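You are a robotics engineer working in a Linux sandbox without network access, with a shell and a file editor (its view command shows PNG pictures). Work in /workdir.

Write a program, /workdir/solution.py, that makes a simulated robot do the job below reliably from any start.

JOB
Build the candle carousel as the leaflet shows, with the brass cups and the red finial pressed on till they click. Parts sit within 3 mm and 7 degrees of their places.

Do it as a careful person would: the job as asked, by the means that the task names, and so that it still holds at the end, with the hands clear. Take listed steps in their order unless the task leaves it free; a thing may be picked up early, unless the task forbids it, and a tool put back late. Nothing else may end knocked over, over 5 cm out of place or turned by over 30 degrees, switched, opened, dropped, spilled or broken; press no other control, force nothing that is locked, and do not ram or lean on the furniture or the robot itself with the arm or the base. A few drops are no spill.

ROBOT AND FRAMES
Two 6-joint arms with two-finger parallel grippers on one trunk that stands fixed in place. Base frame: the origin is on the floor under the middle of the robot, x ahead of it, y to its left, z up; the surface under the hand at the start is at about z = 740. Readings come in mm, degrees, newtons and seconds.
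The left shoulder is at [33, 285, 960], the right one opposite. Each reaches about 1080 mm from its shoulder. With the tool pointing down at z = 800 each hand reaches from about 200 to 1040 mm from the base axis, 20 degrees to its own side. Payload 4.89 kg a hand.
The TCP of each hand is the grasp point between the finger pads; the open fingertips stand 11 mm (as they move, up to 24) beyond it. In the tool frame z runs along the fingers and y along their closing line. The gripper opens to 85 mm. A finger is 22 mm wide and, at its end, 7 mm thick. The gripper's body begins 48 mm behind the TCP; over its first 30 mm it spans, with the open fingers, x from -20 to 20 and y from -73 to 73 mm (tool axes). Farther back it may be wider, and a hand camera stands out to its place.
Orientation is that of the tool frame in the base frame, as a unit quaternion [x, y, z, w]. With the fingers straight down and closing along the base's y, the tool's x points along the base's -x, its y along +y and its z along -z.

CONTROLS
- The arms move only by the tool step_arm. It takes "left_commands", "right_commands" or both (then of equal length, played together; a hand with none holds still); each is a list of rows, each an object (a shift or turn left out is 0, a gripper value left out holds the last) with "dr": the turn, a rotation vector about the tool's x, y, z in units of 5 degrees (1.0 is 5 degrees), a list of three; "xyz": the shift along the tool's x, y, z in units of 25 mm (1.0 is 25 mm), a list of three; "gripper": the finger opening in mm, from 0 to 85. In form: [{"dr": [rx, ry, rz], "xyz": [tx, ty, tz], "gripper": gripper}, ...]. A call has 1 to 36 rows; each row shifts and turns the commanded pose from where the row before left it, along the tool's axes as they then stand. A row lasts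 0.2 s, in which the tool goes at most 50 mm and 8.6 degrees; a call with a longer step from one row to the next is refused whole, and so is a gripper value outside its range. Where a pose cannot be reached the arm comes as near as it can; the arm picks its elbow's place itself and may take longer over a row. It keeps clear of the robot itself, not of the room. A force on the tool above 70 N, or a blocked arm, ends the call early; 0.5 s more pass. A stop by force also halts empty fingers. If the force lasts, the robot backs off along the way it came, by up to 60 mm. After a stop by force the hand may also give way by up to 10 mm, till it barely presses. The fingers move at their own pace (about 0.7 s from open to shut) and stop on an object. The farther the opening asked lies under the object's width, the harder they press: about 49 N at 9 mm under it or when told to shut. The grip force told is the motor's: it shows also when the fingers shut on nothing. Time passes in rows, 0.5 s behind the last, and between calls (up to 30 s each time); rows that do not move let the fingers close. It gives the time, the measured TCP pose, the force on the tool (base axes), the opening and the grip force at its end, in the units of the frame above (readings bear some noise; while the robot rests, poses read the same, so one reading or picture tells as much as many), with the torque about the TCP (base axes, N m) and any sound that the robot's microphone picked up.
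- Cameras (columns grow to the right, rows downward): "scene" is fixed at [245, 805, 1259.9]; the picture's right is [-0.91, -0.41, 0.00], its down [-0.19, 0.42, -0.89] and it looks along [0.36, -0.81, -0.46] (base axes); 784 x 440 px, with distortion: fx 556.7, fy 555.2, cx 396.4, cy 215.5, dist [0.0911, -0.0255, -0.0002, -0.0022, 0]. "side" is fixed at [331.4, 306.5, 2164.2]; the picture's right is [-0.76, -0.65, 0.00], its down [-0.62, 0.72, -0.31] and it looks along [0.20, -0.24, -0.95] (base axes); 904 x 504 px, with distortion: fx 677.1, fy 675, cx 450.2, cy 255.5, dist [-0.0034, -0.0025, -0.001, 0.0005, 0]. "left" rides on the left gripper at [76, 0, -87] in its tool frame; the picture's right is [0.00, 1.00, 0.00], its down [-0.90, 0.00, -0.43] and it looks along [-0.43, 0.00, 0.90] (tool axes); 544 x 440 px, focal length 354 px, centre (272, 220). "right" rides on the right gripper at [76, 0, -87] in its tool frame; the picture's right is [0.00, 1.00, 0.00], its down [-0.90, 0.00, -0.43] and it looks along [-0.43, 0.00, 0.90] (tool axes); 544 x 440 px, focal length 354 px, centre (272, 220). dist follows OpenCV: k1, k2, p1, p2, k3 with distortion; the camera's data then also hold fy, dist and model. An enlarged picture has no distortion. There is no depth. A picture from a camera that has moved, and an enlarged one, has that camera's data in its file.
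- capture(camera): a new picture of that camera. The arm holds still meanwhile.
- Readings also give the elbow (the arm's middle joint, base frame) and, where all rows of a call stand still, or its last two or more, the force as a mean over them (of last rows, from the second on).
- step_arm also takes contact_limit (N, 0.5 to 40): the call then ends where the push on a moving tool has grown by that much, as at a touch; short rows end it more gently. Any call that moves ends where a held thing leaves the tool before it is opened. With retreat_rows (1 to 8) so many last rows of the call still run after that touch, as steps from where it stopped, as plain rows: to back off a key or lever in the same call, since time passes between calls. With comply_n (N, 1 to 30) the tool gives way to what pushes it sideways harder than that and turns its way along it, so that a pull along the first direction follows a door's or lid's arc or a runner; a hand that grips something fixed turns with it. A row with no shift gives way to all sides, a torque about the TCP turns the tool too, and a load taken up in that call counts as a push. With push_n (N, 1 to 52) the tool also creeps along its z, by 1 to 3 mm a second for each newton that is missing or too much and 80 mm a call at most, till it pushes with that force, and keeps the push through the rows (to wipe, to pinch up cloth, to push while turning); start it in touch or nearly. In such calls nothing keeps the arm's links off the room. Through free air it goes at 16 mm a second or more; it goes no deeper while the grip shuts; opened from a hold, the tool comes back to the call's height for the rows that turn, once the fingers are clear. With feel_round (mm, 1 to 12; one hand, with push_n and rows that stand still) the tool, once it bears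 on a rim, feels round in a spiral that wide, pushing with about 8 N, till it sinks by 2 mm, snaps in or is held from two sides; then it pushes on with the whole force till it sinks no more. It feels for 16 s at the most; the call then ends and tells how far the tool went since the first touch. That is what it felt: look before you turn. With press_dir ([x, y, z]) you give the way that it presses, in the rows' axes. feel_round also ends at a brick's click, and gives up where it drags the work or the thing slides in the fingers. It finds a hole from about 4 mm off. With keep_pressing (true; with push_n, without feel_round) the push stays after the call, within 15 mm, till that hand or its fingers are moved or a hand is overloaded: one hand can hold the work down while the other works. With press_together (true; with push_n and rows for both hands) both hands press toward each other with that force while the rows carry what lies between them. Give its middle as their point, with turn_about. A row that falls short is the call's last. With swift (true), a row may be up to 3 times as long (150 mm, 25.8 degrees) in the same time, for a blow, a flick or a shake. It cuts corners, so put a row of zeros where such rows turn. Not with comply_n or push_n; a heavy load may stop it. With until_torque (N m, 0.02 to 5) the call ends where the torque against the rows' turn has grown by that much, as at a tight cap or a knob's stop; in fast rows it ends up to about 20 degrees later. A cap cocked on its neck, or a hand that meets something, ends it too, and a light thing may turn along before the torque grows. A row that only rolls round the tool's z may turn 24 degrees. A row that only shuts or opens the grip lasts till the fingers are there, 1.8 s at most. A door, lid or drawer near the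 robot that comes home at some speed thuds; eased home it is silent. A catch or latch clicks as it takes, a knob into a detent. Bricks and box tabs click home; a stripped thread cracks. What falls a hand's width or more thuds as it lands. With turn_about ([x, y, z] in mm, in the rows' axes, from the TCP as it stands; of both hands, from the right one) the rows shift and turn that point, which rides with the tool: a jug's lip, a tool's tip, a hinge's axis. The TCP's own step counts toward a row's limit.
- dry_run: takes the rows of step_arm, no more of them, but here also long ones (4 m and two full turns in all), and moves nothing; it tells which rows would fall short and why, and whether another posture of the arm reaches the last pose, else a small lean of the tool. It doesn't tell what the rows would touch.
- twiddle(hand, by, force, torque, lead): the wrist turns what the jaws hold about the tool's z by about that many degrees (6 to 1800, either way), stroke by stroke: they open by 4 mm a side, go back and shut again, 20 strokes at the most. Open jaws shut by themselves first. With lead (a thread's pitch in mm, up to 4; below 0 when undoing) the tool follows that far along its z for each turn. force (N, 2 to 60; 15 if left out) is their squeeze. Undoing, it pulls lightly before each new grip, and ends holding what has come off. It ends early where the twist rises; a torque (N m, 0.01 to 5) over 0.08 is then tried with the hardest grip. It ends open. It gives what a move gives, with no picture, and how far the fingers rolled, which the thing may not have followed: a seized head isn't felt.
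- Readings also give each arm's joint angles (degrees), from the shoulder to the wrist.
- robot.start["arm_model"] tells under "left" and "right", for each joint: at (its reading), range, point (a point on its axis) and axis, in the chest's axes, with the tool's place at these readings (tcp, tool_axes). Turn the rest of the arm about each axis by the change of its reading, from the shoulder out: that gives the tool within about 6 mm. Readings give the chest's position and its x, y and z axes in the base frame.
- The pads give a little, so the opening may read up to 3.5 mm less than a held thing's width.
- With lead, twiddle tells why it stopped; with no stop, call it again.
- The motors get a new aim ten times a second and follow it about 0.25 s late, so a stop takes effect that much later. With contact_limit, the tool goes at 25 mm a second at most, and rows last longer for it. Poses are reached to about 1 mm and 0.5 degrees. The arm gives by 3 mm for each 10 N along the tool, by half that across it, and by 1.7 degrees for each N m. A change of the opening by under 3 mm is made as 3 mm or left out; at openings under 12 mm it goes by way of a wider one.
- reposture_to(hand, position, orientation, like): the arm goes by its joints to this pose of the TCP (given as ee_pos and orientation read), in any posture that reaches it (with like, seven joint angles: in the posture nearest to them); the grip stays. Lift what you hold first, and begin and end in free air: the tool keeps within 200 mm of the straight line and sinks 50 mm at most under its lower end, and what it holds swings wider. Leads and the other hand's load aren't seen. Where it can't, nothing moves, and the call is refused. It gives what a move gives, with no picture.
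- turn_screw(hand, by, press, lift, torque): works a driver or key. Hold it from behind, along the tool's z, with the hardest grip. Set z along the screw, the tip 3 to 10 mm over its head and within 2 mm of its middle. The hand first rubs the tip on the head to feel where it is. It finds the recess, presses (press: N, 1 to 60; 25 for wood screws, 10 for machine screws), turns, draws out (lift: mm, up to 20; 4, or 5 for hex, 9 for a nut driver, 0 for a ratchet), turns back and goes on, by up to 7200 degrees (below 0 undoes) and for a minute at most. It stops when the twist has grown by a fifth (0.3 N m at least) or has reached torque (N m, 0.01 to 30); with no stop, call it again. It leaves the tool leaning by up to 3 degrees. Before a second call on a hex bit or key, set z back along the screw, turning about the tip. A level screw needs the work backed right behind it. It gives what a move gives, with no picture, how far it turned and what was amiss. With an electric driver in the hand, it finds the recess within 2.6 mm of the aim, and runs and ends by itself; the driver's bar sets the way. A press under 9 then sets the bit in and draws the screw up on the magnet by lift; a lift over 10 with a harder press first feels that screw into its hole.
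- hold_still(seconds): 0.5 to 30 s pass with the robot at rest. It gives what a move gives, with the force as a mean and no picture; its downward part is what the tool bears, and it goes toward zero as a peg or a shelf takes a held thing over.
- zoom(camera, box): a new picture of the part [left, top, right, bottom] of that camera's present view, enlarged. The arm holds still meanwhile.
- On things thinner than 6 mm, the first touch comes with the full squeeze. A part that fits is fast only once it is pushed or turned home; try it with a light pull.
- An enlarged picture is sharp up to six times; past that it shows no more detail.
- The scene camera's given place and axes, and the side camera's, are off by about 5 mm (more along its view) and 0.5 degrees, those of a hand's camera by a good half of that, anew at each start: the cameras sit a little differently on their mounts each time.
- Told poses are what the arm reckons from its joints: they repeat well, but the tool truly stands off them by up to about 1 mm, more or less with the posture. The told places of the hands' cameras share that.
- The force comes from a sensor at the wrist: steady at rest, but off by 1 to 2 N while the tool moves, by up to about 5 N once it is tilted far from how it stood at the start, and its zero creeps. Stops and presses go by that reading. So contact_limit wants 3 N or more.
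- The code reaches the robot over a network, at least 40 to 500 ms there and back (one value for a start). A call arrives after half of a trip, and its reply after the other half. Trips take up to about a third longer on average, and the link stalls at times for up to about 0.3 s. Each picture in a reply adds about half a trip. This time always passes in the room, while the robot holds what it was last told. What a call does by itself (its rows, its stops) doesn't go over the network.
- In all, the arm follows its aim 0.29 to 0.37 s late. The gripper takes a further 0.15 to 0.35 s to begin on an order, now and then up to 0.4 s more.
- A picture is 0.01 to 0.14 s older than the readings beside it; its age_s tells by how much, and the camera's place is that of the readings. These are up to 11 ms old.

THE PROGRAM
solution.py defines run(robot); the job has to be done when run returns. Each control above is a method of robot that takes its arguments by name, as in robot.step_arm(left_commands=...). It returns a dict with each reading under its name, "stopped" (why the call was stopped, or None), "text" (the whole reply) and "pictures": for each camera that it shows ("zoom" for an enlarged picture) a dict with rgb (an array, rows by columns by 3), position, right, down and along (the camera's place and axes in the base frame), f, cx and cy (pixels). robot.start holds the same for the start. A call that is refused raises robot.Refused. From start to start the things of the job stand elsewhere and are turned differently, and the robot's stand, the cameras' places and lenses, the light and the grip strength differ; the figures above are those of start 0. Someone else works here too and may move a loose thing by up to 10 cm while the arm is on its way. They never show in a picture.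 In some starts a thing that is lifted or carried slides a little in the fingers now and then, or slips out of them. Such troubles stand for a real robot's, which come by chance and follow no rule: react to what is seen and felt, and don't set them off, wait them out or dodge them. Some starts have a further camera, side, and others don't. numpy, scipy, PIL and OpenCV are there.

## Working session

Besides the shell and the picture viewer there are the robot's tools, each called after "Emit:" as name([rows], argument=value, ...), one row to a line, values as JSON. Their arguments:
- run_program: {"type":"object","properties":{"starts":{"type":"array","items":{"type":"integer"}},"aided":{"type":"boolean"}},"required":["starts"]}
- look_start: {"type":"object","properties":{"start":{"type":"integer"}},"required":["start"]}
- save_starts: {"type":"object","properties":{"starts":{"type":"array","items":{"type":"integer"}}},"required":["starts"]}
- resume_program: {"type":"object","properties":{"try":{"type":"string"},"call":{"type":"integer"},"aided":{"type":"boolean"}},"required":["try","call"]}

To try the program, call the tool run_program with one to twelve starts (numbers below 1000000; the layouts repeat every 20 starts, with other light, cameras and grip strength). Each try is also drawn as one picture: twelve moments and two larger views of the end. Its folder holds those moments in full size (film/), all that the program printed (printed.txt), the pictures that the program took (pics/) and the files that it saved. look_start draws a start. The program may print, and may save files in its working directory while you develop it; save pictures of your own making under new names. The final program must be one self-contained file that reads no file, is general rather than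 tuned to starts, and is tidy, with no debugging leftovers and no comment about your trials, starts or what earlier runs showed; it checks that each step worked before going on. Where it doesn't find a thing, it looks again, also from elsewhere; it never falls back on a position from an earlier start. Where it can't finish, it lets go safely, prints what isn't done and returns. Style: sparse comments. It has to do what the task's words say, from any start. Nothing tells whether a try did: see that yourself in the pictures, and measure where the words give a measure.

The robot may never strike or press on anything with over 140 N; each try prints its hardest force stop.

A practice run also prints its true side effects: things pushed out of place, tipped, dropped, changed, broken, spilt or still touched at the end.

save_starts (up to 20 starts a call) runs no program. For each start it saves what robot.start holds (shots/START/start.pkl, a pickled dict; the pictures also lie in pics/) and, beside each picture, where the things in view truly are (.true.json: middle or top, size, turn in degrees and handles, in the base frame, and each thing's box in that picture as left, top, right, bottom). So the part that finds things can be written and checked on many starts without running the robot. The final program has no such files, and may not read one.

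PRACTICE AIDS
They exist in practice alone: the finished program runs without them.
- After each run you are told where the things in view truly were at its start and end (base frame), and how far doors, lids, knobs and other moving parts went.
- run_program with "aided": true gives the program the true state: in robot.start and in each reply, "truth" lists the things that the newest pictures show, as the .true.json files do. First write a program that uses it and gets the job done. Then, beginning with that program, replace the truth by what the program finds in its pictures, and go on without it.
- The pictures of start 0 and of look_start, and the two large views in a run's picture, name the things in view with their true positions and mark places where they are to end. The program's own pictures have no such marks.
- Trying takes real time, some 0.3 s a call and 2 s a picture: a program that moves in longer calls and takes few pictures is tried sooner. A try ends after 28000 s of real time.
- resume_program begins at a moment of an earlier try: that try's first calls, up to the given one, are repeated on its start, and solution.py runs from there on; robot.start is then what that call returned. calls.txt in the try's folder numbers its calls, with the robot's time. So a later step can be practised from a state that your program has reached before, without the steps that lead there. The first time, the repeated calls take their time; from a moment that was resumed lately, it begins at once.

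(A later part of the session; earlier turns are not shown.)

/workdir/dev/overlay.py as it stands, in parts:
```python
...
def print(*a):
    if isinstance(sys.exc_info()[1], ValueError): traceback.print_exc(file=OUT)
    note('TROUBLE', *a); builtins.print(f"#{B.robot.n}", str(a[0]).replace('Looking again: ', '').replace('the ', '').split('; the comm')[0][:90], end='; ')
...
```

```bash
cd /workdir; python3 - <<'E'
import ast,re,collections
src=open('solution.py').read()
t=ast.parse(src)
names=set()
for n in ast.walk(t):
    if isinstance(n,(ast.FunctionDef,ast.ClassDef)): names.add(n.name)
    if isinstance(n,(ast.Import,ast.ImportFrom)):
        for a in n.names: names.add(a.asname or a.name)
    if isinstance(n,ast.Name) and isinstance(n.ctx,ast.Store): names.add(n.id)
    if isinstance(n,ast.Attribute) and isinstance(n.ctx,ast.Store): names.add(n.attr)
for k in sorted(names):
    if len(re.findall(r'\b'+k+r'\b',src))<2: print('once:',k)
E
grep -n "open(\|pickle\|truth\|import os" solution.py; mkdir -p v/final1; cp solution.py v/final1/; cp -r src v/final1/; md5sum solution.py
```

```text
c5e65934252781ed44471e7f234434fb  solution.py
```

Emit:
run_program(starts=[200,221,242,263])

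```text
start 200: the program ran to its end; ended at 1192 s after 433 calls; force stops 0; side effects: none; picture: runs/023_start200/film.png
truly, at the start (base frame, mm): carousel base middle [523.0, 58.0, 769.0], turned 44.0 degrees; steel bearing middle [805.0, 329.0, 746.0], turned -58.0 degrees; white turntable middle [498.0, 292.0, 762.0], turned 153.0 degrees; wooden fir tree middle [762.0, 26.0, 767.0], turned -13.0 degrees; wooden fir tree middle [687.0, 315.0, 767.0], turned 174.0 degrees; wooden fir tree middle [705.0, 208.0, 767.0], turned 3.0 degrees; turned column middle [774.0, 147.0, 817.0], turned 72.0 degrees; fan wheel middle [793.0, -307.0, 757.0], turned 75.0 degrees; small red candle middle [595.0, -203.0, 781.0], turned 105.0 degrees; small red candle middle [607.0, -246.0, 781.0], turned 105.0 degrees; small red candle middle [618.0, -290.0, 781.0], turned 105.0 degrees; red finial middle [847.0, 228.0, 751.0], turned -93.0 degrees; brass candle cup middle [729.0, -47.0, 755.0], turned 123.0 degrees; brass candle cup middle [802.0, 91.0, 755.0], turned 32.0 degrees; brass candle cup middle [808.0, -102.0, 755.0], turned 63.0 degrees; candle block middle [607.0, -246.0, 751.0], turned 105.0 degrees
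truly, at the end (base frame, mm): carousel base middle [523.0, 57.0, 769.0], turned 44.0 degrees; steel bearing middle [523.0, 57.0, 767.0], turned -73.0 degrees; white turntable middle [522.0, 58.0, 795.0], turned 165.0 degrees; wooden fir tree middle [548.0, 32.0, 808.0], turned -13.0 degrees; wooden fir tree middle [531.0, 93.0, 808.0], turned 84.0 degrees; wooden fir tree middle [487.0, 48.0, 808.0], turned 3.0 degrees; turned column middle [522.0, 58.0, 880.0], turned 57.0 degrees; fan wheel middle [522.0, 58.0, 930.0], turned 120.0 degrees; small red candle middle [499.0, -21.0, 811.0], turned 119.0 degrees; small red candle middle [603.0, 76.0, 811.0], turned 178.0 degrees; small red candle middle [466.0, 117.0, 811.0], turned 148.0 degrees; red finial middle [522.0, 58.0, 965.0], turned 56.0 degrees; brass candle cup middle [602.0, 77.0, 776.0], turned 140.0 degrees; brass candle cup middle [499.0, -21.0, 776.0], turned -14.0 degrees; brass candle cup middle [466.0, 117.0, 776.0], turned 32.0 degrees; clock head middle [620.0, 495.0, 783.0], turned -90.0 degrees

start 221: the program ran to its end; ended at 1382 s after 482 calls; force stops 0; side effects: none; picture: runs/023_start221/film.png
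truly, at the start (base frame, mm): carousel base middle [595.0, -70.0, 769.0], turned -92.0 degrees; steel bearing middle [431.0, -78.0, 746.0], turned 138.0 degrees; white turntable middle [606.0, 136.0, 762.0], turned -45.0 degrees; wooden fir tree middle [814.0, 255.0, 767.0], turned 21.0 degrees; wooden fir tree middle [780.0, 184.0, 767.0], turned -26.0 degrees; wooden fir tree middle [417.0, -139.0, 767.0], turned -45.0 degrees; turned column middle [722.0, 105.0, 817.0], turned 81.0 degrees; fan wheel middle [644.0, -344.0, 757.0], turned 4.0 degrees; small red candle middle [452.0, -265.0, 781.0], turned 108.0 degrees; small red candle middle [466.0, -308.0, 781.0], turned 108.0 degrees; small red candle middle [480.0, -350.0, 781.0], turned 108.0 degrees; red finial middle [558.0, 305.0, 751.0], turned 11.0 degrees; brass candle cup middle [492.0, 181.0, 755.0], turned -39.0 degrees; brass candle cup middle [774.0, -80.0, 755.0], turned 111.0 degrees; brass candle cup middle [772.0, -204.0, 755.0], turned 171.0 degrees; clear dome middle [695.0, 430.0, 834.0], turned 90.0 degrees
truly, at the end (base frame, mm): carousel base middle [595.0, -70.0, 769.0], turned -92.0 degrees; steel bearing middle [595.0, -69.0, 767.0], turned 136.0 degrees; white turntable middle [595.0, -69.0, 795.0], turned -92.0 degrees; wooden fir tree middle [612.0, -101.0, 808.0], turned -11.0 degrees; wooden fir tree middle [560.0, -68.0, 808.0], turned -43.0 degrees; wooden fir tree middle [615.0, -39.0, 808.0], turned -30.0 degrees; turned column middle [595.0, -69.0, 880.0], turned 65.0 degrees; fan wheel middle [595.0, -69.0, 930.0], turned 58.0 degrees; small red candle middle [552.0, -139.0, 811.0], turned 121.0 degrees; small red candle middle [556.0, 3.0, 811.0], turned -178.0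 degrees; small red candle middle [677.0, -73.0, 811.0], turned 151.0 degrees; red finial middle [595.0, -69.0, 965.0], turned -13.0 degrees; brass candle cup middle [677.0, -72.0, 776.0], turned -40.0 degrees; brass candle cup middle [552.0, -139.0, 776.0], turned 143.0 degrees; brass candle cup middle [556.0, 3.0, 776.0], turned -101.0 degrees; clock head middle [520.0, 395.0, 783.0], turned -90.0 degrees
Looking again: the tree has slipped out

start 242: the program ran to its end; ended at 1486 s after 519 calls; force stops 0; side effects: none; picture: runs/023_start242/film.png
truly, at the start (base frame, mm): carousel base middle [602.0, -47.0, 769.0], turned -89.0 degrees; steel bearing middle [672.0, 175.0, 746.0], turned -29.0 degrees; white turntable middle [491.0, 177.0, 762.0], turned 86.0 degrees; wooden fir tree middle [744.0, 149.0, 767.0], turned 100.0 degrees; wooden fir tree middle [607.0, 288.0, 767.0], turned 3.0 degrees; wooden fir tree middle [426.0, 37.0, 767.0], turned 154.0 degrees; turned column middle [677.0, 96.0, 817.0], turned 106.0 degrees; fan wheel middle [689.0, -283.0, 757.0], turned -163.0 degrees; small red candle middle [393.0, -163.0, 781.0], turned 61.0 degrees; small red candle middle [371.0, -203.0, 781.0], turned 61.0 degrees; small red candle middle [350.0, -242.0, 781.0], turned 61.0 degrees; red finial middle [603.0, 134.0, 751.0], turned -19.0 degrees; brass candle cup middle [778.0, 56.0, 755.0], turned -23.0 degrees; brass candle cup middle [748.0, -16.0, 755.0], turned 101.0 degrees; brass candle cup middle [743.0, -77.0, 755.0], turned -175.0 degrees; clock head middle [520.0, 445.0, 783.0], turned -90.0 degrees
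truly, at the end (base frame, mm): carousel base middle [602.0, -48.0, 769.0], turned -89.0 degrees; steel bearing middle [602.0, -48.0, 767.0], turned -27.0 degrees; white turntable middle [602.0, -47.0, 795.0], turned 32.0 degrees; wooden fir tree middle [621.0, -78.0, 808.0], turned 72.0 degrees; wooden fir tree middle [566.0, -49.0, 808.0], turned 0.0 degrees; wooden fir tree middle [618.0, -16.0, 808.0], turned 97.0 degrees; turned column middle [601.0, -47.0, 880.0], turned 94.0 degrees; fan wheel middle [602.0, -48.0, 930.0], turned -118.0 degrees; small red candle middle [562.0, -120.0, 811.0], turned 48.0 degrees; small red candle middle [559.0, 22.0, 811.0], turned 63.0 degrees; small red candle middle [684.0, -46.0, 811.0], turned 64.0 degrees; red finial middle [601.0, -47.0, 965.0], turned -12.0 degrees; brass candle cup middle [563.0, -120.0, 776.0], turned -125.0 degrees; brass candle cup middle [559.0, 22.0, 776.0], turned 162.0 degrees; brass candle cup middle [684.0, -46.0, 776.0], turned -174.0 degrees; clock head middle [520.0, 445.0, 783.0], turned -90.0 degrees
Looking again: the bearing has slipped out
Looking again: the tree has slipped out

start 263: the program ran to its end; ended at 1415 s after 488 calls; force stops 0; side effects: none; picture: runs/023_start263/film.png
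truly, at the start (base frame, mm): carousel base middle [595.0, 20.0, 769.0], turned -90.0 degrees; steel bearing middle [398.0, 6.0, 746.0], turned -38.0 degrees; white turntable middle [460.0, 284.0, 762.0], turned 90.0 degrees; wooden fir tree middle [846.0, 350.0, 767.0], turned -104.0 degrees; wooden fir tree middle [530.0, 171.0, 767.0], turned 90.0 degrees; wooden fir tree middle [416.0, 127.0, 767.0], turned -70.0 degrees; turned column middle [746.0, 196.0, 817.0], turned 102.0 degrees; fan wheel middle [682.0, -230.0, 757.0], turned 94.0 degrees; small red candle middle [517.0, -201.0, 781.0], turned 86.0 degrees; small red candle middle [514.0, -246.0, 781.0], turned 86.0 degrees; small red candle middle [510.0, -291.0, 781.0], turned 86.0 degrees; red finial middle [632.0, 265.0, 751.0], turned -2.0 degrees; brass candle cup middle [756.0, 99.0, 755.0], turned 106.0 degrees; brass candle cup middle [774.0, -66.0, 755.0], turned -20.0 degrees; brass candle cup middle [688.0, 198.0, 755.0], turned 150.0 degrees; clear dome middle [695.0, 530.0, 834.0], turned 90.0 degrees
truly, at the end (base frame, mm): carousel base middle [595.0, 20.0, 769.0], turned -90.0 degrees; steel bearing middle [596.0, 20.0, 767.0], turned -38.0 degrees; white turntable middle [595.0, 19.0, 795.0], turned 30.0 degrees; wooden fir tree middle [613.0, -12.0, 808.0], turned -151.0 degrees; wooden fir tree middle [559.0, 19.0, 808.0], turned 75.0 degrees; wooden fir tree middle [613.0, 51.0, 808.0], turned -11.0 degrees; turned column middle [595.0, 20.0, 880.0], turned 87.0 degrees; fan wheel middle [595.0, 20.0, 930.0], turned 106.0 degrees; small red candle middle [554.0, -52.0, 811.0], turned 101.0 degrees; small red candle middle [554.0, 91.0, 811.0], turned 71.0 degrees; small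 red candle middle [677.0, 20.0, 811.0], turned 161.0 degrees; red finial middle [595.0, 20.0, 965.0], turned -12.0 degrees; brass candle cup middle [677.0, 20.0, 776.0], turned 120.0 degrees; brass candle cup middle [554.0, 91.0, 776.0], turned 71.0 degrees; brass candle cup middle [554.0, -51.0, 776.0], turned 63.0 degrees; clock head middle [520.0, 495.0, 783.0], turned -90.0 degrees
Looking again: the turntable is not where it was
```

```bash
cd /workdir; ls runs/023_start200 runs/023_start263; for r in runs/023_*; do echo $r; cat $r/printed.txt | head; grep -c snap $r/calls.txt; done; head -5 runs/023_start263/calls.txt
```

```text
runs/023_start200:
calls.txt
film
film.png
pics
printed.txt
solution.py

runs/023_start263:
calls.txt
film
film.png
pics
printed.txt
solution.py
runs/023_start200
0
runs/023_start221
Looking again: the tree has slipped out
0
runs/023_start242
Looking again: the bearing has slipped out
Looking again: the tree has slipped out
0
runs/023_start263
Looking again: the turntable is not where it was
0
1 1.4 s step_arm
2 4.0 s step_arm
3 5.3 s step_arm
4 10.9 s step_arm
5 14.8 s step_arm
```

View /workdir/runs/023_start263/film.png

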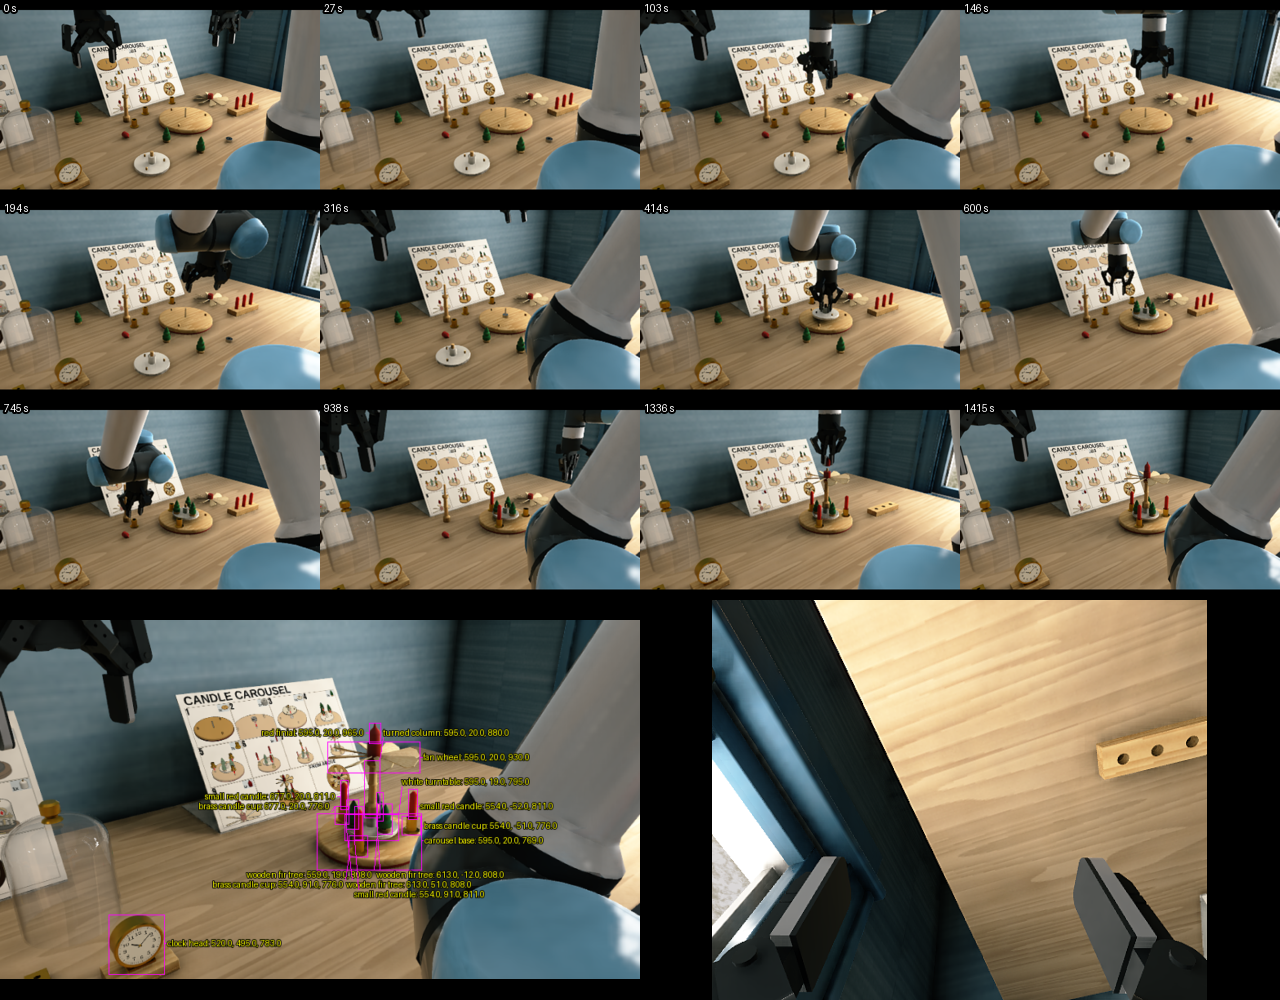

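Emit:
run_program(starts=[1304,2725,3146,4567])

```text
start 1304: the program ran to its end; ended at 1307 s after 452 calls; force stops 0; side effects: none; picture: runs/024_start1304/film.png
truly, at the start (base frame, mm): carousel base middle [660.0, 4.0, 769.0], turned -95.0 degrees; steel bearing middle [723.0, 146.0, 746.0], turned -82.0 degrees; white turntable middle [567.0, 257.0, 762.0], turned -88.0 degrees; wooden fir tree middle [892.0, 222.0, 767.0], turned 132.0 degrees; wooden fir tree middle [645.0, 345.0, 767.0], turned 48.0 degrees; wooden fir tree middle [672.0, 240.0, 767.0], turned 29.0 degrees; turned column middle [859.0, 1.0, 817.0], turned 54.0 degrees; fan wheel middle [772.0, -331.0, 757.0], turned -163.0 degrees; small red candle middle [594.0, -247.0, 781.0], turned 100.0 degrees; small red candle middle [602.0, -292.0, 781.0], turned 100.0 degrees; small red candle middle [610.0, -336.0, 781.0], turned 100.0 degrees; red finial middle [747.0, 216.0, 751.0], turned 161.0 degrees; brass candle cup middle [773.0, 281.0, 755.0], turned -164.0 degrees; brass candle cup middle [839.0, 75.0, 755.0], turned 77.0 degrees; brass candle cup middle [822.0, -181.0, 755.0], turned 178.0 degrees; clock head middle [620.0, 445.0, 783.0], turned -90.0 degrees
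truly, at the end (base frame, mm): carousel base middle [660.0, 3.0, 769.0], turned -95.0 degrees; steel bearing middle [660.0, 3.0, 767.0], turned -88.0 degrees; white turntable middle [660.0, 3.0, 795.0], turned -95.0 degrees; wooden fir tree middle [674.0, -29.0, 808.0], turned 82.0 degrees; wooden fir tree middle [680.0, 33.0, 808.0], turned 74.0 degrees; wooden fir tree middle [624.0, 7.0, 808.0], turned 7.0 degrees; turned column middle [660.0, 4.0, 880.0], turned 64.0 degrees; fan wheel middle [659.0, 4.0, 930.0], turned -125.0 degrees; small red candle middle [613.0, -64.0, 811.0], turned 127.0 degrees; small red candle middle [624.0, 77.0, 811.0], turned -175.0 degrees; small red candle middle [741.0, -4.0, 811.0], turned 170.0 degrees; red finial middle [660.0, 4.0, 965.0], turned -19.0 degrees; brass candle cup middle [741.0, -4.0, 776.0], turned 175.0 degrees; brass candle cup middle [613.0, -64.0, 776.0], turned -36.0 degrees; brass candle cup middle [625.0, 77.0, 776.0], turned -100.0 degrees; clock head middle [620.0, 445.0, 783.0], turned -90.0 degrees

start 2725: the program ran to its end; ended at 1327 s after 452 calls; force stops 0; side effects: none; picture: runs/024_start2725/film.png
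truly, at the start (base frame, mm): carousel base middle [640.0, 73.0, 769.0], turned -91.0 degrees; steel bearing middle [692.0, 286.0, 746.0], turned 55.0 degrees; white turntable middle [683.0, 438.0, 762.0], turned 11.0 degrees; wooden fir tree middle [639.0, -73.0, 767.0], turned -176.0 degrees; wooden fir tree middle [494.0, 209.0, 767.0], turned 139.0 degrees; wooden fir tree middle [800.0, 296.0, 767.0], turned -37.0 degrees; turned column middle [739.0, 238.0, 817.0], turned 82.0 degrees; fan wheel middle [727.0, -190.0, 757.0], turned 1.0 degrees; small red candle middle [550.0, -99.0, 781.0], turned 99.0 degrees; small red candle middle [557.0, -144.0, 781.0], turned 99.0 degrees; small red candle middle [564.0, -188.0, 781.0], turned 99.0 degrees; red finial middle [431.0, 92.0, 751.0], turned -130.0 degrees; brass candle cup middle [499.0, 306.0, 755.0], turned -103.0 degrees; brass candle cup middle [785.0, -47.0, 755.0], turned -173.0 degrees; brass candle cup middle [786.0, 169.0, 755.0], turned -31.0 degrees; candle block middle [557.0, -144.0, 751.0], turned 99.0 degrees
truly, at the end (base frame, mm): carousel base middle [638.0, 73.0, 769.0], turned -91.0 degrees; steel bearing middle [639.0, 74.0, 767.0], turned -66.0 degrees; white turntable middle [638.0, 74.0, 795.0], turned 29.0 degrees; wooden fir tree middle [602.0, 74.0, 808.0], turned 136.0 degrees; wooden fir tree middle [656.0, 105.0, 808.0], turned -177.0 degrees; wooden fir tree middle [656.0, 42.0, 808.0], turned -71.0 degrees; turned column middle [638.0, 74.0, 880.0], turned 66.0 degrees; fan wheel middle [638.0, 74.0, 930.0], turned 15.0 degrees; small red candle middle [596.0, 3.0, 811.0], turned 99.0 degrees; small red candle middle [599.0, 145.0, 811.0], turned 82.0 degrees;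 small red candle middle [720.0, 72.0, 811.0], turned 68.0 degrees; red finial middle [638.0, 74.0, 966.0], turned -92.0 degrees; brass candle cup middle [720.0, 72.0, 776.0], turned -119.0 degrees; brass candle cup middle [596.0, 3.0, 776.0], turned -167.0 degrees; brass candle cup middle [599.0, 145.0, 776.0], turned -52.0 degrees; clock head middle [570.0, 545.0, 783.0], turned -90.0 degrees

start 3146: the program ran to its end; ended at 1791 s after 561 calls; force stops 12, the hardest at 109 N; side effects: none; picture: runs/024_start3146/film.png
truly, at the start (base frame, mm): carousel base middle [576.0, 15.0, 769.0], turned -87.0 degrees; steel bearing middle [618.0, 248.0, 746.0], turned 87.0 degrees; white turntable middle [500.0, 365.0, 762.0], turned 163.0 degrees; wooden fir tree middle [607.0, 200.0, 767.0], turned 115.0 degrees; wooden fir tree middle [419.0, 186.0, 767.0], turned 19.0 degrees; wooden fir tree middle [394.0, 85.0, 767.0], turned 10.0 degrees; turned column middle [703.0, 247.0, 817.0], turned 105.0 degrees; fan wheel middle [701.0, -289.0, 757.0], turned -83.0 degrees; small red candle middle [496.0, -184.0, 781.0], turned 105.0 degrees; small red candle middle [507.0, -227.0, 781.0], turned 105.0 degrees; small red candle middle [519.0, -271.0, 781.0], turned 105.0 degrees; red finial middle [734.0, 338.0, 751.0], turned 172.0 degrees; brass candle cup middle [635.0, 323.0, 755.0], turned 40.0 degrees; brass candle cup middle [680.0, 186.0, 755.0], turned 71.0 degrees; brass candle cup middle [751.0, 105.0, 755.0], turned 175.0 degrees; candle block middle [507.0, -227.0, 751.0], turned 105.0 degrees
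truly, at the end (base frame, mm): carousel base middle [451.0, 253.0, 769.0], turned -47.0 degrees; steel bearing middle [451.0, 253.0, 767.0], turned 59.0 degrees; white turntable middle [451.0, 253.0, 795.0], turned -163.0 degrees; wooden fir tree middle [486.0, 246.0, 808.0], turned 130.0 degrees; wooden fir tree middle [473.0, 448.0, 752.0], turned -117.0 degrees; wooden fir tree middle [429.0, 227.0, 810.0], turned 70.0 degrees; turned column middle [451.0, 254.0, 881.0], turned 105.0 degrees; fan wheel middle [410.0, 265.0, 820.0], turned -40.0 degrees; small red candle middle [470.0, 174.0, 811.0], turned 144.0 degrees; small red candle middle [371.0, 274.0, 812.0], turned -124.0 degrees; small red candle middle [510.0, 309.0, 811.0], turned -158.0 degrees; red finial middle [734.0, 338.0, 751.0], turned 172.0 degrees; brass candle cup middle [511.0, 309.0, 776.0], turned 52.0 degrees; brass candle cup middle [470.0, 173.0, 776.0], turned 85.0 degrees; brass candle cup middle [373.0, 277.0, 776.0], turned 146.0 degrees; clock head middle [520.0, 495.0, 783.0], turned -90.0 degrees
s cup has slipped out
Looking again: out of place or in the way: fan wheel, column
Looking again: the fan wheel has slipped out
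Looking again: the left arm did not get there (stopped in row 26 (left hand): the force on the tool passed its limit at 109 N (the readings are from after the stop); the commanded pose is now the measured one)
Looking again: the left arm did not get there (stopped in row 13 (left hand): the force on the tool passed its limit at 73 N (the readings are from after the stop); the commanded pose is now the measured one)
Looking again: the left arm did not get there (stopped in row 10 (left hand): the force on the tool passed its limit at 70 N (the readings are from after the stop); the commanded pose is now the measured one)
Looking again: the left arm did not get there (stopped in row 8 (left hand): the force on the tool passed its limit at 106 N (the readings are from after the stop); the commanded pose is now the measured one)
Looking again: the left arm did not get there (stopped in row 8 (left hand): the force on the tool passed its limit at 78 N (the readings are from after the stop); the commanded pose is now the measured one)
Looking again: the left arm did not get there (stopped in row 7 (left hand): the force on the tool passed its limit at 70 N (the readings are from after the stop); the commanded pose is now the measured one)
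Looking again: the left arm did not get there (stopped in row 9 (left hand): the force on the tool passed its limit at 80 N (the readings are from after the stop); the commanded pose is now the measured one)
Looking again: the left arm did not get there (stopped in row 7 (left hand): the force on the tool passed its limit at 70 N (the readings are from after the stop); the commanded pose is now the measured one)
Looking again: the left arm did not get there (stopped in row 9 (left hand): the force on the tool passed its limit at 99 N (the readings are from after the stop); the commanded pose is now the measured one)
Looking again: the left arm did not get there (stopped in row 7 (left hand): the force on the tool passed its limit at 70 N (the readings are from after the stop); the commanded pose is now the measured one)
Looking again: the left arm did not get there (stopped in row 9 (left hand): the force on the tool passed its limit at 100 N (the readings are from after the stop); the commanded pose is now the measured one)
Not in place: 1 x column
Not in place: 1 x fan wheel
Not in place: 1 x finial

start 4567: the program ran to its end; ended at 1509 s after 483 calls; force stops 0; side effects: none; picture: runs/024_start4567/film.png
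truly, at the start (base frame, mm): carousel base middle [595.0, -30.0, 769.0], turned -90.0 degrees; steel bearing middle [419.0, 44.0, 746.0], turned 137.0 degrees; white turntable middle [414.0, 302.0, 762.0], turned 92.0 degrees; wooden fir tree middle [437.0, -70.0, 767.0], turned 36.0 degrees; wooden fir tree middle [601.0, 238.0, 767.0], turned -151.0 degrees; wooden fir tree middle [757.0, 20.0, 767.0], turned -49.0 degrees; turned column middle [740.0, 95.0, 817.0], turned 93.0 degrees; fan wheel middle [524.0, -339.0, 757.0], turned -110.0 degrees; small red candle middle [366.0, -116.0, 781.0], turned 90.0 degrees; small red candle middle [366.0, -161.0, 781.0], turned 90.0 degrees; small red candle middle [366.0, -206.0, 781.0], turned 90.0 degrees; red finial middle [735.0, -37.0, 751.0], turned -108.0 degrees; brass candle cup middle [646.0, 112.0, 755.0], turned 9.0 degrees; brass candle cup middle [750.0, -173.0, 755.0], turned 101.0 degrees; brass candle cup middle [748.0, -97.0, 755.0], turned 98.0 degrees; clear dome middle [695.0, 480.0, 834.0], turned 90.0 degrees
truly, at the end (base frame, mm): carousel base middle [595.0, -30.0, 769.0], turned -90.0 degrees; steel bearing middle [595.0, -30.0, 767.0], turned 155.0 degrees; white turntable middle [595.0, -30.0, 795.0], turned 29.0 degrees; wooden fir tree middle [613.0, 1.0, 808.0], turned 36.0 degrees; wooden fir tree middle [560.0, -29.0, 808.0], turned -167.0 degrees; wooden fir tree middle [613.0, -61.0, 808.0], turned -64.0 degrees; turned column middle [595.0, -30.0, 880.0], turned 78.0 degrees; fan wheel middle [595.0, -30.0, 930.0], turned -75.0 degrees; small red candle middle [554.0, -101.0, 811.0], turned 91.0 degrees; small red candle middle [554.0, 41.0, 811.0], turned 76.0 degrees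; small red candle middle [677.0, -30.0, 811.0], turned 76.0 degrees; red finial middle [595.0, -30.0, 965.0], turned -24.0 degrees; brass candle cup middle [677.0, -30.0, 776.0], turned -9.0 degrees; brass candle cup middle [554.0, 41.0, 776.0], turned -169.0 degrees; brass candle cup middle [554.0, -101.0, 776.0], turned 158.0 degrees; clock head middle [520.0, 445.0, 783.0], turned -90.0 degrees
Looking again: the bearing is not where it was
```

```bash
cd /workdir; cut -c1-150 runs/024_start3146/printed.txt; ls runs/024_start3146/film; ls runs/024_start3146/pics | wc -l; ls runs/024_start3146/pics | tail -120 | tr '\n' ' '; sed -n '380,561p' runs/024_start3146/calls.txt | tr '\n' ';'
```

```text
Looking again: the brass cup has slipped out
Looking again: out of place or in the way: fan wheel, column
Looking again: the fan wheel has slipped out
Looking again: the left arm did not get there (stopped in row 26 (left hand): the force on the tool passed its limit at 109 N (the readings are from a
Looking again: the left arm did not get there (stopped in row 13 (left hand): the force on the tool passed its limit at 73 N (the readings are from af
Looking again: the left arm did not get there (stopped in row 10 (left hand): the force on the tool passed its limit at 70 N (the readings are from af
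Looking again: the left arm did not get there (stopped in row 8 (left hand): the force on the tool passed its limit at 106 N (the readings are from af
Looking again: the left arm did not get there (stopped in row 8 (left hand): the force on the tool passed its limit at 78 N (the readings are from aft
Looking again: the left arm did not get there (stopped in row 7 (left hand): the force on the tool passed its limit at 70 N (the readings are from aft
Looking again: the left arm did not get there (stopped in row 9 (left hand): the force on the tool passed its limit at 80 N (the readings are from aft
Looking again: the left arm did not get there (stopped in row 7 (left hand): the force on the tool passed its limit at 70 N (the readings are from aft
Looking again: the left arm did not get there (stopped in row 9 (left hand): the force on the tool passed its limit at 99 N (the readings are from aft
Looking again: the left arm did not get there (stopped in row 7 (left hand): the force on the tool passed its limit at 70 N (the readings are from aft
Looking again: the left arm did not get there (stopped in row 9 (left hand): the force on the tool passed its limit at 100 N (the readings are from af
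Not in place: 1 x column
Not in place: 1 x fan wheel
Not in place: 1 x finial
00_0s.png
01_42s.png
02_118s.png
03_186s.png
04_300s.png
05_416s.png
06_516s.png
07_735s.png
08_1023s.png
09_1295s.png
10_1588s.png
11_1791s.png
350
406_zoom.json 406_zoom.png 408_zoom.json 408_zoom.png 419_zoom.json 419_zoom.png 421_zoom.json 421_zoom.png 423_zoom.json 423_zoom.png 428_zoom.json 428_zoom.png 431_zoom.json 431_zoom.png 432_zoom.json 432_zoom.png 433_zoom.json 433_zoom.png 435_zoom.json 435_zoom.png 442_zoom.json 442_zoom.png 444_zoom.json 444_zoom.png 446_zoom.json 446_zoom.png 448_zoom.json 448_zoom.png 453_zoom.json 453_zoom.png 455_zoom.json 455_zoom.png 459_zoom.json 459_zoom.png 462_zoom.json 462_zoom.png 463_zoom.json 463_zoom.png 464_zoom.json 464_zoom.png 466_zoom.json 466_zoom.png 473_zoom.json 473_zoom.png 477_zoom.json 477_zoom.png 479_zoom.json 479_zoom.png 483_zoom.json 483_zoom.png 487_zoom.json 487_zoom.png 488_zoom.json 488_zoom.png 489_zoom.json 489_zoom.png 491_zoom.json 491_zoom.png 499_zoom.json 499_zoom.png 501_zoom.json 501_zoom.png 503_zoom.json 503_zoom.png 506_zoom.json 506_zoom.png 509_right.json 509_right.png 511_right.json 511_right.png 514_left.json 514_left.png 516_left.json 516_left.png 518_left.json 518_left.png 520_left.json 520_left.png 523_zoom.json 523_zoom.png 525_zoom.json 525_zoom.png 527_zoom.json 527_zoom.png 529_zoom.json 529_zoom.png 531_zoom.json 531_zoom.png 535_zoom.json 535_zoom.png 541_left.json 541_left.png 543_left.json 543_left.png 545_left.json 545_left.png 547_left.json 547_left.png 550_right.json 550_right.png 552_right.json 552_right.png 555_zoom.json 555_zoom.png 557_zoom.json 557_zoom.png 559_zoom.json 559_zoom.png 562_zoom.json 562_zoom.png 564_zoom.json 564_zoom.png 566_zoom.json 566_zoom.png 570_zoom.json 570_zoom.png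 572_zoom.json 572_zoom.png 576_zoom.json 576_zoom.png 380 1139.5 s zoom;381 1142.0 s step_arm;382 1148.9 s step_arm;383 1149.2 s zoom;384 1149.8 s zoom;385 1150.4 s zoom;386 1154.1 s step_arm;387 1154.4 s zoom;388 1159.3 s step_arm;389 1161.0 s step_arm;390 1162.8 s step_arm;391 1164.2 s step_arm;392 1166.4 s step_arm;393 1169.4 s step_arm;394 1169.7 s zoom;395 1176.6 s step_arm;396 1176.9 s zoom;397 1183.1 s step_arm;398 1183.5 s zoom;399 1190.0 s step_arm;400 1190.4 s zoom;401 1228.1 s step_arm;402 1229.7 s step_arm;403 1236.5 s step_arm;404 1236.8 s zoom;405 1240.0 s step_arm;406 1240.3 s zoom;407 1242.0 s step_arm;408 1245.2 s step_arm;409 1247.4 s step_arm;410 1247.8 s zoom;411 1250.3 s step_arm;412 1258.2 s step_arm;413 1258.5 s zoom;414 1259.1 s zoom;415 1259.9 s zoom;416 1263.5 s step_arm;417 1263.9 s zoom;418 1268.3 s step_arm;419 1270.1 s step_arm;420 1271.9 s step_arm;421 1273.4 s step_arm;422 1275.6 s step_arm;423 1278.6 s step_arm;424 1278.9 s zoom;425 1288.0 s step_arm;426 1295.0 s step_arm;427 1295.3 s zoom;428 1298.7 s step_arm;429 1299.0 s zoom;430 1300.9 s step_arm;431 1303.3 s step_arm;432 1305.4 s step_arm;433 1305.8 s zoom;434 1308.4 s step_arm;435 1317.2 s step_arm;436 1319.4 s step_arm;437 1319.8 s zoom;438 1320.4 s zoom;439 1321.1 s zoom;440 1325.2 s step_arm;441 1325.5 s zoom;442 1334.2 s step_arm;443 1335.7 s step_arm;444 1337.5 s step_arm;445 1339.3 s step_arm;446 1340.7 s step_arm;447 1342.7 s step_arm;448 1345.1 s step_arm;449 1345.5 s zoom;450 1353.4 s step_arm;451 1353.7 s zoom;452 1360.2 s step_arm;453 1360.6 s zoom;454 1367.1 s step_arm;455 1367.5 s zoom;456 1399.2 s step_arm;457 1407.1 s step_arm;458 1407.4 s capture;459 1411.5 s step_arm;460 1411.8 s capture;461 1416.7 s step_arm;462 1422.3 s step_arm;463 1422.6 s capture;464 1426.7 s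 step_arm;465 1427.0 s capture;466 1431.6 s step_arm;467 1432.0 s capture;468 1436.1 s step_arm;469 1436.4 s capture;470 1474.2 s step_arm;471 1474.5 s zoom;472 1480.9 s step_arm;473 1481.3 s zoom;474 1487.8 s step_arm;475 1488.1 s zoom;476 1499.2 s step_arm;477 1499.6 s zoom;478 1502.8 s step_arm;479 1503.1 s zoom;480 1504.9 s step_arm;481 1507.4 s step_arm;482 1509.4 s step_arm;483 1509.7 s zoom;484 1512.3 s step_arm;485 1515.6 s step_arm;486 1517.2 s step_arm;487 1520.0 s step_arm;488 1524.1 s step_arm;489 1524.5 s capture;490 1528.2 s step_arm;491 1528.6 s capture;492 1533.2 s step_arm;493 1533.5 s capture;494 1537.6 s step_arm;495 1537.9 s capture;496 1542.3 s step_arm;497 1546.7 s step_arm;498 1547.0 s capture;499 1551.1 s step_arm;500 1551.4 s capture;501 1587.8 s step_arm;502 1588.2 s zoom;503 1594.7 s step_arm;504 1595.0 s zoom;505 1601.7 s step_arm;506 1602.0 s zoom;507 1640.4 s step_arm;508 1643.8 s step_arm;509 1644.1 s zoom;510 1650.6 s step_arm;511 1651.0 s zoom;512 1657.5 s step_arm;513 1657.8 s zoom;514 1669.9 s step_arm;515 1677.2 s step_arm;516 1677.5 s zoom;517 1680.9 s step_arm;518 1681.2 s zoom;519 1683.1 s step_arm;520 1685.5 s step_arm;521 1687.6 s step_arm;522 1688.0 s zoom;523 1690.7 s step_arm;524 1697.2 s step_arm;525 1698.8 s step_arm;526 1701.6 s step_arm;527 1705.4 s step_arm;528 1706.9 s step_arm;529 1709.7 s step_arm;530 1712.9 s step_arm;531 1714.5 s step_arm;532 1717.3 s step_arm;533 1720.5 s step_arm;534 1722.2 s step_arm;535 1725.0 s step_arm;536 1727.9 s step_arm;537 1729.5 s step_arm;538 1732.4 s step_arm;539 1735.0 s step_arm;540 1736.6 s step_arm;541 1739.4 s step_arm;542 1742.6 s step_arm;543 1744.2 s step_arm;544 1747.0 s step_arm;545 1749.5 s step_arm;546 1751.1 s step_arm;547 1753.9 s step_arm;548 1757.2 s step_arm;549 1758.8 s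 step_arm;550 1761.6 s step_arm;551 1764.2 s step_arm;552 1765.8 s step_arm;553 1768.8 s step_arm;554 1772.0 s step_arm;555 1773.7 s step_arm;556 1776.5 s step_arm;557 1779.1 s step_arm;558 1780.6 s step_arm;559 1782.6 s step_arm;560 1785.0 s step_arm;561 1791.1 s step_arm;
```

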